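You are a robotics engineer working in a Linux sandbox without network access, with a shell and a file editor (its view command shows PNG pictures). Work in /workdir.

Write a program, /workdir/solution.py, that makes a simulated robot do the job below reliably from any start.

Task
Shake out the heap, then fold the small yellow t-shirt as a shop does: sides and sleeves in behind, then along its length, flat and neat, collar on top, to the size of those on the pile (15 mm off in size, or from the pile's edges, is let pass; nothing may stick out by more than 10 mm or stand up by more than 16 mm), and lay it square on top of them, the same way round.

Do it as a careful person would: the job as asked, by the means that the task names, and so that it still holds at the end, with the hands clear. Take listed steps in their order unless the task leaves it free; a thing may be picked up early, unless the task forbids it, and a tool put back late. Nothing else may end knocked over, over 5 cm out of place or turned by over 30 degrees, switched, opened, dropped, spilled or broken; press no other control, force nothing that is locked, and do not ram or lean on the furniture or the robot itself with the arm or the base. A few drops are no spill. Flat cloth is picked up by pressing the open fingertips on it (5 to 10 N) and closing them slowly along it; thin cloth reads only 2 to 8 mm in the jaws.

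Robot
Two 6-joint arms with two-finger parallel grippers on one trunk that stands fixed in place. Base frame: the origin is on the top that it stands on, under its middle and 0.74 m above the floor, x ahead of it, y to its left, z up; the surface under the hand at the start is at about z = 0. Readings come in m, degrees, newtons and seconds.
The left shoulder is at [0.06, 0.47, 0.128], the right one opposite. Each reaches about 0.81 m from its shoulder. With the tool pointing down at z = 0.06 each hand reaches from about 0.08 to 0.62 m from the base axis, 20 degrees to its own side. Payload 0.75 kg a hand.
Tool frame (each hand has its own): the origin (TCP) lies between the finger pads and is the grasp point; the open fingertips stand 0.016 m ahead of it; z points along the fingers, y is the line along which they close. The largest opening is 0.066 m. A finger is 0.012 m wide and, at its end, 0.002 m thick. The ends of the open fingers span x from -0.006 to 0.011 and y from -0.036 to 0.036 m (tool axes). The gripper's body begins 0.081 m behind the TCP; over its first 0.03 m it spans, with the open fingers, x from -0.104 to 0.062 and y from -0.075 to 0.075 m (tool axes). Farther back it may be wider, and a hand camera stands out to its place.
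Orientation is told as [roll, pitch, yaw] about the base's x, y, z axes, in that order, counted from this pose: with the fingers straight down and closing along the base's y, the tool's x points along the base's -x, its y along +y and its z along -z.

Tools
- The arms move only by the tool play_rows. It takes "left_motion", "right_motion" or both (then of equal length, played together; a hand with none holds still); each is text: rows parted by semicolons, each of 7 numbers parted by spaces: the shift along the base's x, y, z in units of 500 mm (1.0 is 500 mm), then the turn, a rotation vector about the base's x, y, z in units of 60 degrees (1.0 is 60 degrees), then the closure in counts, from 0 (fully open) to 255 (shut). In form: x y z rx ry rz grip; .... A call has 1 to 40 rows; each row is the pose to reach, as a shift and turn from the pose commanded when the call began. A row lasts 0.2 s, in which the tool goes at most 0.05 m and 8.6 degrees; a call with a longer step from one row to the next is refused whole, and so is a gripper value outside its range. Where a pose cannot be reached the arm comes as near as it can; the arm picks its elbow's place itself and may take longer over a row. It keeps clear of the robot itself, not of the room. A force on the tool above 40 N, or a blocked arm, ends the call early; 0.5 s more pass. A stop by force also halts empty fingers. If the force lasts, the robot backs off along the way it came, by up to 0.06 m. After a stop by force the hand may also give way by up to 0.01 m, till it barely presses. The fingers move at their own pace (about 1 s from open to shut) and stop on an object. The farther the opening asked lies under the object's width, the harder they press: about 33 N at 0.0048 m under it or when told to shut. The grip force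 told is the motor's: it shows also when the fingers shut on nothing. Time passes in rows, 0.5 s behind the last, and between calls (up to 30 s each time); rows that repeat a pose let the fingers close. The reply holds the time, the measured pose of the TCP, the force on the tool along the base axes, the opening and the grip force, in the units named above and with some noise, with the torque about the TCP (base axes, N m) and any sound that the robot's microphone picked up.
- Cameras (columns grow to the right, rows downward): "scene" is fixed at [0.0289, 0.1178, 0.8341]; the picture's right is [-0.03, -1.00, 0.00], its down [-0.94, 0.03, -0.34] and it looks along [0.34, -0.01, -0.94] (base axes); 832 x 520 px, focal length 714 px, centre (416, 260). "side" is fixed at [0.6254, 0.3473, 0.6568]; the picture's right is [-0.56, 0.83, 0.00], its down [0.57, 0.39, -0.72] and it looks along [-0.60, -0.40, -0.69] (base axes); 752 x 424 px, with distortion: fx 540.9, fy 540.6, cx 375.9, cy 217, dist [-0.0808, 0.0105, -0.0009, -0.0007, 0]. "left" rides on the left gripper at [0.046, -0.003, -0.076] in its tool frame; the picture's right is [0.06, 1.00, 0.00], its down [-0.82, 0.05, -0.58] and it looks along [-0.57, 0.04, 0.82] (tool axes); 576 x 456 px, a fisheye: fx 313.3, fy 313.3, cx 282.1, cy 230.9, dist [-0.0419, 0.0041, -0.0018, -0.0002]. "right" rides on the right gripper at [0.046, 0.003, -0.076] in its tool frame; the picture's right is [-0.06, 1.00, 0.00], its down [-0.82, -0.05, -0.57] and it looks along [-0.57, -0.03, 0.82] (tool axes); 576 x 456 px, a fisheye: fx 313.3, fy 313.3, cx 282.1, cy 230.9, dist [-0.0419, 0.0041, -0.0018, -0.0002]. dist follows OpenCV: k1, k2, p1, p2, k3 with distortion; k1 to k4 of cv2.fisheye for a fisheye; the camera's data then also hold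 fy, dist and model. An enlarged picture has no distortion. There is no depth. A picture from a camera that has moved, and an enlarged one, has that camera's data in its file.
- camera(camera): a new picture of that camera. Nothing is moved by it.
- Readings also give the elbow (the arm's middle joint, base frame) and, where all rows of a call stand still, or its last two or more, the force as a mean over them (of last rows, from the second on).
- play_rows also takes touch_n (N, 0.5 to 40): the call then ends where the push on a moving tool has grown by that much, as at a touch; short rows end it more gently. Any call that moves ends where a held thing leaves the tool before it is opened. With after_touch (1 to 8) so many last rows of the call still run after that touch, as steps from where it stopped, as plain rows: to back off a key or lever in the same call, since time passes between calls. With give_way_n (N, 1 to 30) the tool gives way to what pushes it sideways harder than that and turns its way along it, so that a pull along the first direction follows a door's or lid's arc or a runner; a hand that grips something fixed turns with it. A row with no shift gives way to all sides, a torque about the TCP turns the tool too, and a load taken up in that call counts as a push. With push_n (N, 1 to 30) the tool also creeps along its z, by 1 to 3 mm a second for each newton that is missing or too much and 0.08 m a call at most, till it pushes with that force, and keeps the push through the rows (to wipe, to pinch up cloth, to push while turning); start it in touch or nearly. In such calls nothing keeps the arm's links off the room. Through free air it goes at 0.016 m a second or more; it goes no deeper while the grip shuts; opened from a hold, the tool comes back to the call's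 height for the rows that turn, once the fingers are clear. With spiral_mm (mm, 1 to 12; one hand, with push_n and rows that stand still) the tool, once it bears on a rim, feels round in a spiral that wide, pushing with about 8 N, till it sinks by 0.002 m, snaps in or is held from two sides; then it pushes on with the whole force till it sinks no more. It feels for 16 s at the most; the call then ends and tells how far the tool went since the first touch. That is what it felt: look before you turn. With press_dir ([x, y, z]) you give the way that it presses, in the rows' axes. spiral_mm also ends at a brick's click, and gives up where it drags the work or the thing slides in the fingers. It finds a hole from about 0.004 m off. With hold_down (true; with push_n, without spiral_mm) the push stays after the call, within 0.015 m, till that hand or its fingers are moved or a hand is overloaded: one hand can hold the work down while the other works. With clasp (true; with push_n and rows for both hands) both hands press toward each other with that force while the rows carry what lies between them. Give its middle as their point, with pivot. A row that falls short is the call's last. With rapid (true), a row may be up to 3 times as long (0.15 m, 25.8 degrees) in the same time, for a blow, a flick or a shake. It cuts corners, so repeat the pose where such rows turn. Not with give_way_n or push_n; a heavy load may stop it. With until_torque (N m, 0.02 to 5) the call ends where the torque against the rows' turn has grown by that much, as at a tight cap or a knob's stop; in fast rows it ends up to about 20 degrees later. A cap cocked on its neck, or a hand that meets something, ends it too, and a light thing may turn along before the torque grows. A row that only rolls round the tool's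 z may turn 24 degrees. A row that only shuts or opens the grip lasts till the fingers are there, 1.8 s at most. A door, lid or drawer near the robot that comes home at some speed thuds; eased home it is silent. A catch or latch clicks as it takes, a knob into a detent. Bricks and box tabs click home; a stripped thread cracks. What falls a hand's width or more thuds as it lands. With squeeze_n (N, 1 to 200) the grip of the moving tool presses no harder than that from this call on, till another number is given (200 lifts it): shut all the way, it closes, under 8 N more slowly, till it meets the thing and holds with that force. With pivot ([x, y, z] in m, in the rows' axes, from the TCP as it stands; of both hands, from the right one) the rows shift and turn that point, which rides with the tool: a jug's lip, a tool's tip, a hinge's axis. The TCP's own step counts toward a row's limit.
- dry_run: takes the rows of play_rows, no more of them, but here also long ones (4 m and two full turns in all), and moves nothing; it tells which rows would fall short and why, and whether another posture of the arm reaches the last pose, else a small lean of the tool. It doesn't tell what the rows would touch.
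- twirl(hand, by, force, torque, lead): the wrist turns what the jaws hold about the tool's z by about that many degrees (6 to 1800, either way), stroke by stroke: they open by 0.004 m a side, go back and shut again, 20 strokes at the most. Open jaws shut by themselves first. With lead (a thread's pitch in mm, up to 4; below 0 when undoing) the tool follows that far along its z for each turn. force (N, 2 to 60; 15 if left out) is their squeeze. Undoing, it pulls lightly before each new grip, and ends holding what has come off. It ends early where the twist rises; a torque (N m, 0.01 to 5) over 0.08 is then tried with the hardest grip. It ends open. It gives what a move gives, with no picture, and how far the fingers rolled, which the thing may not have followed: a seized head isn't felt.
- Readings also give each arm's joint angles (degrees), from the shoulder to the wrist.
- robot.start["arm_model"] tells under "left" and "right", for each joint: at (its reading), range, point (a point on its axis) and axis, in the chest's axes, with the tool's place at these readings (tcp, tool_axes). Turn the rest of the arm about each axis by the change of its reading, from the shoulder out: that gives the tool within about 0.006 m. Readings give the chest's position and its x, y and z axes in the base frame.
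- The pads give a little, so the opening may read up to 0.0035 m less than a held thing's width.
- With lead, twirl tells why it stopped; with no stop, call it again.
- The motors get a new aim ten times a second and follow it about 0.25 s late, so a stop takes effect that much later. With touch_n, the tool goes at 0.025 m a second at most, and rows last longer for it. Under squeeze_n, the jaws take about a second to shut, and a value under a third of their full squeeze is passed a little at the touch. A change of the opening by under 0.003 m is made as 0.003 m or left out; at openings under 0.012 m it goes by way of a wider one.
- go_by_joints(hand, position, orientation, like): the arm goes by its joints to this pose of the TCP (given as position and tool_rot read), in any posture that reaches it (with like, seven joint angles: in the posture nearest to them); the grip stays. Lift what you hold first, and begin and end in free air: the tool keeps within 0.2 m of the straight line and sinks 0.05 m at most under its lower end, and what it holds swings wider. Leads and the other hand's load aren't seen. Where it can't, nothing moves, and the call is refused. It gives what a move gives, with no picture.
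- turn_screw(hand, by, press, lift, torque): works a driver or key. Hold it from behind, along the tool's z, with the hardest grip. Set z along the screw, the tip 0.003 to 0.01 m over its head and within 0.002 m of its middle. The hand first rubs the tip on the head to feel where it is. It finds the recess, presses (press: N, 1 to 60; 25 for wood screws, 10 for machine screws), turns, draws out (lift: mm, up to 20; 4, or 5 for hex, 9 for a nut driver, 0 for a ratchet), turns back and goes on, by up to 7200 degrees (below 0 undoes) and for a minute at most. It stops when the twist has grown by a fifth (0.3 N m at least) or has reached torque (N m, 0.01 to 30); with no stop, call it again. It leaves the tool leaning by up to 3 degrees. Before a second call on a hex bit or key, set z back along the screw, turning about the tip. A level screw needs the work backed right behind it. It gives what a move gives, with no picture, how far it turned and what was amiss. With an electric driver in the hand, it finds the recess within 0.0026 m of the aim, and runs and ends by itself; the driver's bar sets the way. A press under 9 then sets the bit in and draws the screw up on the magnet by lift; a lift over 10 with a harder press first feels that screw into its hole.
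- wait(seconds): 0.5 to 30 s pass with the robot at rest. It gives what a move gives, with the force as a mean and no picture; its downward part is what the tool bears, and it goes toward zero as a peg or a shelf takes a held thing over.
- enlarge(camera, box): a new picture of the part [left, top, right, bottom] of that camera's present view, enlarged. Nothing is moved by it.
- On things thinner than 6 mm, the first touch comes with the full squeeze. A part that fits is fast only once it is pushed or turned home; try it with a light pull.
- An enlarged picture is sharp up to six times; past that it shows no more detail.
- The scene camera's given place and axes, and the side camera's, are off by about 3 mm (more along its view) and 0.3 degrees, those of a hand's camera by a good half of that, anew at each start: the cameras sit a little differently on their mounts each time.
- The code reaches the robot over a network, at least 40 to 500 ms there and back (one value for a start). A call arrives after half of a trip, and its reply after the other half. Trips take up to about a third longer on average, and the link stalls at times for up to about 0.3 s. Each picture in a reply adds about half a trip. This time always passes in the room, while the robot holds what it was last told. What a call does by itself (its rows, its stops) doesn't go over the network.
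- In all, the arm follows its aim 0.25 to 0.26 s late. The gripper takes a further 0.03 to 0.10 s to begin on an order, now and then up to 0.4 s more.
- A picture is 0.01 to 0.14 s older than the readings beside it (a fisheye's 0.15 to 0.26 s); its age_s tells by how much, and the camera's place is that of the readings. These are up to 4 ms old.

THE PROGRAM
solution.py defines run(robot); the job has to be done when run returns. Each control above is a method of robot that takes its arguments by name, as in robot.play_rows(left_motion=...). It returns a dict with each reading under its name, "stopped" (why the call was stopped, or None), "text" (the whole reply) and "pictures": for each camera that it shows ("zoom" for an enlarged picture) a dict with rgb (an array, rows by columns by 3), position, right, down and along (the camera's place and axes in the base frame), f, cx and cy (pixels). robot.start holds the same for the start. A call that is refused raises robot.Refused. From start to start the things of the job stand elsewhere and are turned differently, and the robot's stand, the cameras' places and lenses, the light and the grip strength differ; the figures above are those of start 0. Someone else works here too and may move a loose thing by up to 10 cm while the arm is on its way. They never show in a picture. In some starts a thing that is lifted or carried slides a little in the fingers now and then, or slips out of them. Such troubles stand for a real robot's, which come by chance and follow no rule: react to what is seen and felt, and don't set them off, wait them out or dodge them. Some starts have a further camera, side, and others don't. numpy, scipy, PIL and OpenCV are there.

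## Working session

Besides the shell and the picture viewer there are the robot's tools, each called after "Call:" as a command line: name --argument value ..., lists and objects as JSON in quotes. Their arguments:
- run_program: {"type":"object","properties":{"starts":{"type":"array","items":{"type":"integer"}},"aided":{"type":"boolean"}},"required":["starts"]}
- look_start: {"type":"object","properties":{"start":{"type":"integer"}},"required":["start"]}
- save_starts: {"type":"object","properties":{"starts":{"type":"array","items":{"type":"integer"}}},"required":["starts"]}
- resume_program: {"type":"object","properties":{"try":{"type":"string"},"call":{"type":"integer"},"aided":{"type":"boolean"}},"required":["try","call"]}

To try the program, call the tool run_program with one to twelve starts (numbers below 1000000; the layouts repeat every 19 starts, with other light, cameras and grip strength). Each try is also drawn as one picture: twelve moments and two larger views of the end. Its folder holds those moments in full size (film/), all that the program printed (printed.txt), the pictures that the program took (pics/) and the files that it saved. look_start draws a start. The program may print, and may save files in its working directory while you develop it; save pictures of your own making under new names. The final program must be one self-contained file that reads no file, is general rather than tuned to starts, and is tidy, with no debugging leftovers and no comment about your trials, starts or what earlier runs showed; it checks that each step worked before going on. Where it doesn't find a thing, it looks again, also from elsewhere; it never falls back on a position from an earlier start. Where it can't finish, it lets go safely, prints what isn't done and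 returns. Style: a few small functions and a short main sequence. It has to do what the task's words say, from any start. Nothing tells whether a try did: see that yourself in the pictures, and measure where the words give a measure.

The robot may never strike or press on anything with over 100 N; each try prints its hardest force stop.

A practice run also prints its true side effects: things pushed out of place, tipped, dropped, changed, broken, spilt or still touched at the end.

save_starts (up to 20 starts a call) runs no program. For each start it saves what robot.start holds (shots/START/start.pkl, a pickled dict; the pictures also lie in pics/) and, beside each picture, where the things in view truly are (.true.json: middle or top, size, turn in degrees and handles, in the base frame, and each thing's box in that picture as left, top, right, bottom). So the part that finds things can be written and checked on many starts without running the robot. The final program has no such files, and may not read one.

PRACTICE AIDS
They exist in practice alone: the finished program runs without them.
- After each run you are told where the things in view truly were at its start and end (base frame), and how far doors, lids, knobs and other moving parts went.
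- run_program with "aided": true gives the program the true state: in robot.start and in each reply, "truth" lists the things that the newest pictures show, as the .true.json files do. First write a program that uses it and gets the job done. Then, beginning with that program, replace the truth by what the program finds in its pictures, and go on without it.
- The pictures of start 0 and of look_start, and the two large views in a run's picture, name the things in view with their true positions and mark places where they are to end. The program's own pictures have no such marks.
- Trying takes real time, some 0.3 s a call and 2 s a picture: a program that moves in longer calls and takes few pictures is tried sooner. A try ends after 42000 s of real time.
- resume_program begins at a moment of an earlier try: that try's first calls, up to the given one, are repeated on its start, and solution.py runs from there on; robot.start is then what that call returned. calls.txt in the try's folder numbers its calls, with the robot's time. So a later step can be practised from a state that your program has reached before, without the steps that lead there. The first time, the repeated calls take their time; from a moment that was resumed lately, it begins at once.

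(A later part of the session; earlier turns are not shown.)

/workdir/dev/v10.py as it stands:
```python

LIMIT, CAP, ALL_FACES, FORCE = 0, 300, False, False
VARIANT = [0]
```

View /workdir/dev/m.png

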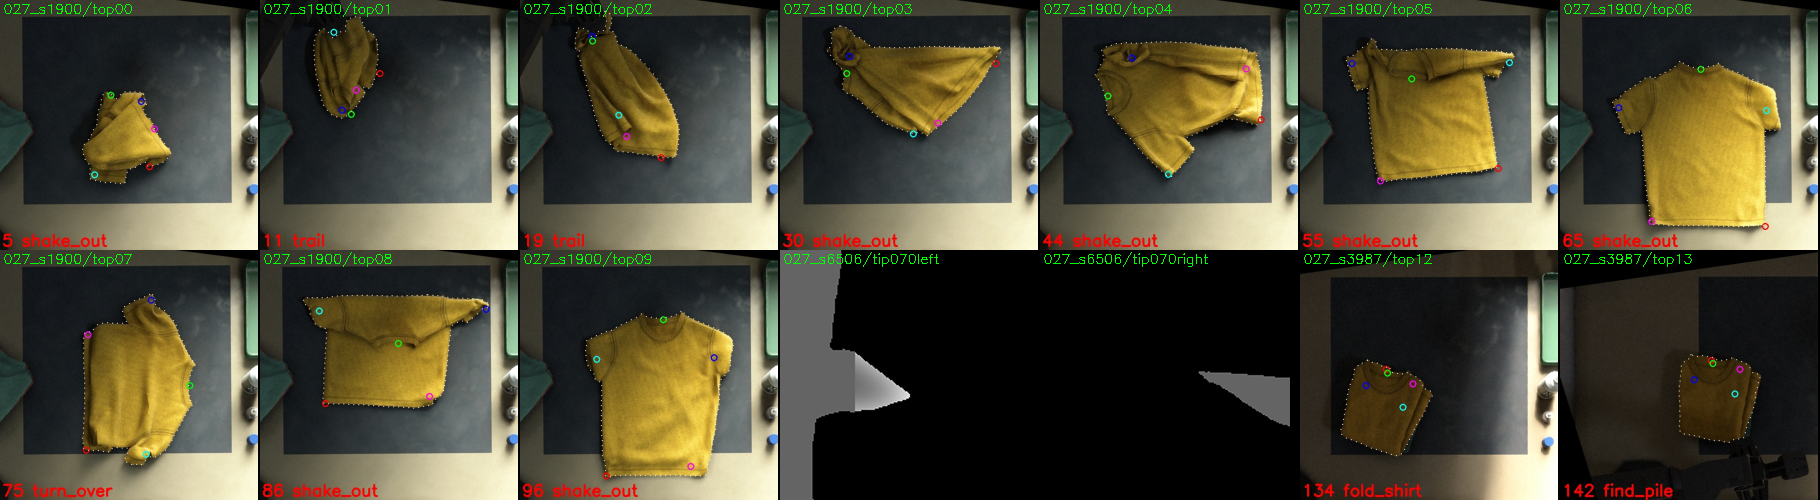

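```bash
cd /workdir; wc -l dev/core.py dev/job.py dev/dbg.py dev/v10.py; cat dev/core.py
```

```text
  392 dev/core.py
  506 dev/job.py
  122 dev/dbg.py
    3 dev/v10.py
 1023 total
from contextlib import suppress

import cv2
import numpy as np
from scipy import ndimage, optimize
from scipy.spatial.transform import Rotation as Rot

HANDS = ('left', 'right')
SIDE = {'left': 1, 'right': -1}
DOWN = np.array([0.0, 0.0, -1.0])
TIP = 0.016                      # fingertips ahead of the TCP
UPPER, FORE, HAND = 0.306, 0.30, 0.20
JAWS = 0.066
LEANS = np.array(sorted(np.arange(-40, 100, 0.5), key=abs))


class Mishap(Exception):
    """A step did not go as planned."""


# ---------------------------------------------------------------- geometry

def unit(v):
    return np.asarray(v, float) / (np.linalg.norm(v, axis=-1, keepdims=True) + 1e-12)


def dist(a, b):
    return np.linalg.norm(np.subtract(a, b), axis=-1)


def heading(v):
    return np.degrees(np.arctan2(v[1], v[0]))


def toward(deg):
    return np.array([np.cos(np.radians(deg)), np.sin(np.radians(deg))])


def near_angle(deg, to, period=360):
    return to + (deg - to + period / 2) % period - period / 2


def placed(frame, points):
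    """Points given as (ahead, left) in a frame (x, y, heading), in the base frame."""
    return np.asarray(points) @ [toward(frame[2]), toward(frame[2] + 90)] + frame[:2]


def within(frame, points):
    return (np.asarray(points) - frame[:2]) @ np.transpose([toward(frame[2]), toward(frame[2] + 90)])


def shifted(frame, ahead, left):
    return np.array([*placed(frame, (ahead, left)), frame[2]])


def close_to(frame, goal, metres, degrees):
    return dist(frame[:2], goal[:2]) < metres and abs(frame[2] - goal[2]) < degrees


def dotted(corners, gap=0.01):
    return np.vstack([np.linspace(a, b, max(1, round(dist(a, b) / gap)), endpoint=False)
                      for a, b in zip(corners[:-1], corners[1:])])


# ---------------------------------------------------------------- arms

def spot(xy, z, yaw, tilt=(0, 0)):
    """A waypoint: the fingertips' place, the yaw, and the way the fingers lean (degrees along x, y)."""
    return np.array([xy[0], xy[1], z, yaw, tilt[0], tilt[1]], float)


def tilted(tilt):
    return Rot.from_rotvec(np.asarray(tilt) @ [[0, -1, 0], [1, 0, 0]], degrees=True)


class Arms:
    """Moves the fingertips along waypoints, leaning the tool outward as far as the reach needs."""

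    def __init__(self, robot):
        self.robot, self.reading = robot, robot.start
        self.shoulder = {h: np.add(robot.start['chest position'], robot.start['arm_model'][h]['point'][1])
                         for h in HANDS}
        self.gap = {h: JAWS for h in HANDS}
        self.pose, self.spot = {}, {}
        for h in HANDS:
            self.take_reading(h)

    def fingertips(self, h):
        rot = Rot.from_euler('xyz', self.reading[h + '_tool_rot'], True)
        return self.reading[h + '_position'] + TIP * rot.apply(DOWN), rot

    def take_reading(self, h):
        tips, rot = self.fingertips(h)
        z = rot.apply(DOWN)
        tilt = unit(z[:2]) * np.degrees(np.arccos(min(1, -z[2])))
        yaw = (tilted(tilt).inv() * rot).as_rotvec(degrees=True)[2]
        self.pose[h], self.spot[h] = (tips - TIP * z, rot), spot(tips, tips[2], near_angle(yaw, self.azimuth(h, tips)), tilt)

    def assume(self, h, w):
        """Count further moves from this waypoint."""
        self.pose[h], self.spot[h] = self.pose_at(h, w), w

    def azimuth(self, h, xy):
        return heading(xy[:2] - self.shoulder[h][:2])

    def radius(self, h, xy):
        return dist(xy[:2], self.shoulder[h][:2])

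    def pose_at(self, h, w):
        rots = tilted(w[4:] + LEANS[:, None] * toward(self.azimuth(h, w)))
        z = rots.apply(DOWN)
        wrist = w[:3] - (HAND + TIP) * z - self.shoulder[h]
        d = np.linalg.norm(wrist, axis=1)
        rise = np.arcsin(wrist[:, 2] / d) + np.arccos(np.minimum(1, (UPPER ** 2 + d ** 2 - FORE ** 2) / (2 * UPPER * d)))
        elbow = UPPER * np.c_[unit(wrist[:, :2]) * np.cos(rise)[:, None], np.sin(rise)]
        beyond = np.maximum(0, d - 0.585)
        cramped = ((unit(wrist - elbow) * z).sum(1) < -0.5) | (rise > np.radians(111))
        k = np.argmin(beyond + cramped)
        return w[:3] - TIP * z[k] - beyond[k] * unit(wrist[k]), rots[k] * Rot.from_euler('z', w[3], True)

    def call(self, control, hands, **arguments):
        try:
            self.reading = control(**arguments)
        except self.robot.Refused as refusal:
            for h in hands:
                self.take_reading(h)
            raise Mishap(f'a move was refused: {refusal}')

    def play(self, rows, **options):
        """rows: for each hand a list of (waypoint, opening)."""
        empty = not any(map(self.holds, rows)) or 'push_n' in options
        for first in range(0, len(next(iter(rows.values()))), 40):
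            motions = {}
            for h in rows:
                (p0, rot0), lines = self.pose[h], []
                for self.spot[h], self.gap[h] in rows[h][first:first + 40]:
                    p, rot = self.pose[h] = self.pose_at(h, self.spot[h])
                    numbers = [*(p - p0) / 0.5, *(rot * rot0.inv()).as_rotvec(degrees=True) / 60]
                    lines.append(' '.join(f'{v:.5f}' for v in numbers) + f' {255 * (1 - self.gap[h] / JAWS):.0f}')
                motions[h + '_motion'] = '; '.join(lines)
            self.call(self.robot.play_rows, rows, **motions, **options)
            if self.reading['stopped'] or 'out of reach' in self.reading['text']:
                for h in rows:
                    self.take_reading(h)
            if self.reading['stopped'] and not (empty and 'left the tool' in self.reading['stopped']):
                raise Mishap(self.reading['stopped'])

    def move(self, ways, step=0.045, gap=None, **options):
        """ways: for each hand as many waypoints; step: the longest row, for all legs or leg by leg."""
        rows = {h: [self.spot[h]] for h in ways}
        most = np.radians(24 if options.get('rapid') else 8)
        for leg, longest in enumerate(np.broadcast_to(step, len(next(iter(ways.values()))))):
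            for n in range(1, 80):
                lines = {h: np.linspace(rows[h][-1], ways[h][leg], n + 1) for h in ways}
                poses = [[self.pose_at(h, w) for w in lines[h]] for h in ways]
                if all(dist(a[0], b[0]) <= longest and (b[1] * a[1].inv()).magnitude() <= most
                       for line in poses for a, b in zip(line, line[1:])):
                    break
            for h in ways:
                rows[h].extend(lines[h][1:])
        self.play({h: [(w, self.gap[h] if gap is None else gap) for w in rows[h][1:]] for h in ways}, **options)

    def jump(self, h, w):
        self.assume(h, w)
        p, rot = self.pose[h]
        self.call(self.robot.go_by_joints, [h], hand=h, position=p.tolist(), orientation=rot.as_euler('xyz', True).tolist())

    def holds(self, h):
        return 0.0004 < self.reading[h + '_grip_width'] and self.gap[h] == 0

    def lag(self, h):
        return np.r_[self.pose[h][0] - self.reading[h + '_position'], 0, 0, 0]


PARK = {'left': spot((0.28, 0.47), 0.2, 0), 'right': spot((0.2, -0.3), 0.2, 50)}


def raised(w, z):
    return spot(w, z, w[3], w[4:])


def park(arms, hands=HANDS):
    arms.move({h: [raised(arms.spot[h], max(0.13, arms.spot[h][2])), PARK[h]] for h in hands})
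    for h in hands:
        arms.jump(h, PARK[h])


def let_go(arms, hands=HANDS, gap=0.04):
    arms.play({h: [(arms.spot[h], gap)] for h in hands})


def clear_hands(arms):
    let_go(arms, gap=0.05)
    park(arms)


def rocked(w, degrees):
    return spot(w, w[2], w[3], w[4:] + degrees * toward(w[3] + 90))


def level(arms, h, w, play):
    """The waypoint, leant and if need be turned so that the fingertips are level and can rock by so many degrees."""
    def uneven(choice):
        return abs(sum(arms.pose_at(h, rocked(choice, degrees))[1].apply([0, 1, 0])[2] for degrees in (play, -play)))
    swing = near_angle(arms.azimuth(h, w), w[3], 180) - w[3]
    choices = [spot(w, w[2], yaw, w[4:] + lean * toward(yaw)) for yaw in w[3] + swing * np.linspace(0, 1, 7)
               for lean in sorted(range(-35, 36, 5), key=abs)]
    return next((c for c in choices if uneven(c) < (0.04 if play else 0.12)), w)


def settle(arms, spots):
    """Feel the cloth with either fingertip in turn; gives the waypoints at which both bear on it alike."""
    spots, felt = {h: w + arms.lag(h) * [1, 1, 0, 0, 0, 0] for h, w in spots.items()}, []
    arms.move({h: [raised(rocked(w, 7), w[2] + up) for up in (0.025, 0.011)] for h, w in spots.items()}, 0.01)
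    for h, w in spots.items():
        arms.assume(h, rocked(w, 7))
    for rows in [7] * 7, [3.5, 0, -3.5] + [-7] * 4:
        arms.move({h: [rocked(w, degrees) for degrees in rows] for h, w in spots.items()}, push_n=5, press_dir=DOWN.tolist())
        felt.append({h: arms.fingertips(h) for h in spots})
    for h, w in spots.items():
        (z0, slope0), (z1, slope1) = ((tips[h][0][2], tips[h][1].apply([0, 1, 0])[2]) for tips in felt)
        spots[h] = rocked(w, 7 * np.clip((z1 - z0) / (arms.gap[h] / 2 + 0.002) / (abs(slope1 - slope0) + 1e-6), -1, 1))
        note('settle', h, z0 * 1000, z1 * 1000, np.degrees([slope0, slope1]), spots[h][4:] - w[4:], (felt[1][h][0][:2] - w[:2]) * 1000)  # DBG
    return spots


def shut(arms, spots, push):
    for _ in range(3):
        arms.play({h: [(v, arms.gap[h]) for v in ((arms.spot[h] + w) / 2, w, w, w, w)] + [(w, 0)] for h, w in spots.items()},
                  push_n=push, press_dir=DOWN.tolist())
        if not arms.reading['stopped']:
            break


def touch_down(arms, spots, gap, evenly):
    spots = {h: level(arms, h, raised(w, w[2] + 0.003), 7 * evenly) for h, w in spots.items()}
    arms.move({h: [raised(w, 0.13), raised(w, w[2] + 0.03), raised(w, w[2] + 0.03 * evenly)] for h, w in spots.items()},
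              [0.048, 0.045, 0.015], gap)
    return settle(arms, spots) if evenly else spots


def pinch(arms, spots, gap=0.04, middle=None, evenly=False):
    """Press the open fingertips on the cloth and shut them; after a miss try wider, and nearer the middle if given."""
    spots = touch_down(arms, spots, gap, evenly)
    for wider in 0.008, 0.016, 0.016:
        shut(arms, spots, 8)
        spots = {h: w for h, w in spots.items() if arms.reading[h + '_grip_width'] < 0.0012}
        if not spots:
            return
        arms.play({h: [(raised(w, w[2] + 0.045), opening) for opening in (0, 0, min(JAWS, gap + wider))] for h, w in spots.items()})
        if middle is not None:
            spots = {h: np.r_[w[:2] + 0.01 * unit(middle - w[:2]), w[2:]] for h, w in spots.items()}
        arms.move({h: [w] for h, w in spots.items()}, 0.015)
    raise Mishap('the fingers caught no cloth')


def posed(hold, frame, z=0, shift=(0, 0), tilt=(0, 0)):
    """The hands' waypoints for a hold, which gives them within a frame."""
    return {h: spot(placed(frame, w[:2] + shift), w[2] + z, w[3] + frame[2], placed((0, 0, frame[2]), w[4:] + tilt))
            for h, w in hold.items()}


def carry(arms, hold, stations, step=0.04, trim=False, **options):
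    """Move a hold through stations; trim makes up for how far the hands now trail their command."""
    arms.move({h: [posed(hold, *station)[h] + trim * arms.lag(h) for station in stations] for h in hold}, step, **options)
    if any(arms.gap[h] == 0 and not arms.holds(h) for h in hold):
        raise Mishap('the cloth slipped from the fingers')


# ---------------------------------------------------------------- seeing

def project(cam, points):
    d = np.asarray(points, float) - cam['position']
    x, y, z = d @ cam['right'], d @ cam['down'], d @ cam['along']
    if cam.get('model') == 'fisheye':
        r = np.hypot(x, y) + 1e-9
        a = np.arctan2(r, z)
        s = a * np.polyval([*cam['dist'][::-1], 1], a * a) / r
    else:
        s = 1 / np.maximum(z, 1e-3)
        if cam.get('model') == 'radial':
            s = s * np.polyval([*cam['dist'][1::-1], 1], (x * x + y * y) * s * s)
    return np.stack([cam['f'] * x * s + cam['cx'], cam['f'] * y * s + cam['cy']], -1)


MAP_CORNER, MAP_SIZE = np.array([0.70, 0.65]), (900, 660)      # a plan of the table, 1 mm a pixel


def to_map(xy):
    return (MAP_CORNER - xy)[..., ::-1] * 1000


def from_map(uv):
    return MAP_CORNER - np.asarray(uv)[..., ::-1] / 1000


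GRID = from_map(np.dstack(np.meshgrid(*map(np.arange, MAP_SIZE))))


def plan_view(cam, z, grid=GRID):
    uv = project(cam, np.dstack([grid, np.full(grid.shape[:2], z)]))
    return cv2.remap(cam['rgb'], uv.astype('f4'), None, cv2.INTER_LINEAR)


def sample(plan, xy):
    return ndimage.map_coordinates(plan, np.moveaxis(to_map(xy), -1, 0)[::-1], order=1, mode='nearest')


def largest(maybe, sure):
    maybe = cv2.morphologyEx(maybe.astype('u1'), cv2.MORPH_OPEN, np.ones((3, 3)))
    n, parts = cv2.connectedComponents(cv2.morphologyEx(maybe, cv2.MORPH_CLOSE, np.ones((5, 5))))
    sizes = np.bincount(parts[sure & (parts > 0)], minlength=n)
    return ndimage.binary_fill_holes((parts == np.argmax(sizes)) & (sizes.max() > 2000))


def channels(rgb, blur):
    return cv2.GaussianBlur(rgb.astype('f4'), (0, 0), blur).transpose(2, 0, 1)


def yellowness(rgb, blur):
    r, g, b = channels(rgb, blur)
    return (np.minimum(r, g) - b) / (np.maximum(r, g) + 12) * ((g > 0.45 * r) & (g < 1.1 * r))


def yellow(plan, first):
    """The largest yellow patch; pale or glaring cloth counts where the table looked paler in the first plan."""
    now, table = yellowness(plan, 1), yellowness(first, 2)
    table[ndimage.maximum_filter(table, 21) > 0.45] = 0
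    least = ndimage.maximum_filter(table, 7).clip(0.04) + np.interp(plan[..., 0], [170, 215], [0.2, 0.07])
    return largest((now > 0.38) | (now > least) & (abs(GRID[..., 1] - 0.07) < 0.25), now > 0.38)


def green(plan, _):
    r, g, b = channels(plan, 2)
    tint = (g - 0.65 * r - 0.35 * b) / (g + 6)
    mask = (tint > np.median(tint[g > 0]) + 0.1) & (GRID[..., 1] > 0)
    return largest(mask, mask)


class Patch:
    """A shape on the table: its outline, and the distance from it (negative inside)."""

    def __init__(self, mask):
        self.area = mask.sum() / 1e6
        self.middle = GRID[mask].mean(0)
        self.outline = from_map(max(cv2.findContours(mask.astype('u1'), cv2.RETR_EXTERNAL, cv2.CHAIN_APPROX_NONE)[0], key=len)[:, 0])
        self.field = (ndimage.distance_transform_edt(~mask) - ndimage.distance_transform_edt(mask)) / 1000

    def off(self, xy):
        return sample(self.field, xy)

    def nearest(self, xy):
        return self.outline[np.argmin(dist(self.outline, xy))]

    def tip(self, score, inset=0.016):
        """A point just inside the outline where the score is highest."""
        end = self.outline[np.argmax(score)]
        return end + inset * unit(GRID[(dist(GRID, end) < 0.035) & (self.field < 0)].mean(0) - end)


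class Pattern:
    """A symmetric outline, given by the named parts of its left half, in order from far to near."""

    def __init__(self, **half):
        half = {name: dotted(corners, 0.005 if name == 'collar' else 0.012) for name, corners in half.items()}
        self.parts = {name: np.vstack([points, points * [1, -1]]) for name, points in half.items()}
        line = np.vstack(list(half.values()))
        beside = line + 0.022 * unit(np.gradient(line, axis=0)) @ [[0, -1], [1, 0]]
        self.points, self.around = (np.vstack([points, points * [1, -1]]) for points in (line, beside[::2]))

    def fit(self, patch, headings=range(-180, 180, 4)):
        """The frame in which the pattern best matches the patch, and how much of each part matches."""
        def misfit(angle):
            on, around = (placed((0, 0, angle), points) for points in (self.points, self.around))
            origins = np.vstack([patch.outline[::6] - anchor for anchor in (on[0], on[-1])])
            cost = (np.minimum(abs(patch.off(origins[:, None] + on)), 0.015).mean(1)
                    + np.clip(0.008 - patch.off(origins[:, None] + around), 0, 0.025).mean(1))
            return cost.min(), *origins[np.argmin(cost)], angle
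        frame = optimize.least_squares(lambda f: patch.off(placed(f, self.points)), min(map(misfit, headings))[1:],
                                       loss='cauchy', f_scale=0.004, x_scale=[0.01, 0.01, 3]).x
        return frame, {name: np.mean(abs(patch.off(placed(frame, part))) < 0.01) for name, part in self.parts.items()}


# The flat shirt as (ahead, left) from the top of its collar, and a folded one from its middle.
CUFF, ARMPIT, HEM = (-0.105, 0.232), (-0.168, 0.147), (-0.385, 0.145)
SHIRT = Pattern(collar=[(-0.011, 0), (-0.008, 0.03), (0, 0.05), (-0.012, 0.06), (-0.02, 0.077)],
                shoulders=[(-0.02, 0.077), (-0.042, 0.125), (-0.07, 0.18)],
                sleeves=[(-0.07, 0.18), CUFF, (-0.178, 0.184), ARMPIT], sides=[ARMPIT, HEM], hem=[HEM, (HEM[0], 0)])
BODY = Pattern(sides=[(-0.22, HEM[1]), HEM], hem=[HEM, (HEM[0], 0)])
FOLDED = Pattern(collar=[(0.089, 0), (0.09, 0.03), (0.094, 0.046), (0.087, 0.054), (0.08, 0.073), (0.068, 0.084)],
                 sides=[(0.068, 0.084), (0.053, 0.085), (-0.078, 0.08)],
                 fold=[(-0.078, 0.08), (-0.091, 0.066), (-0.098, 0.018), (-0.098, 0)])
```

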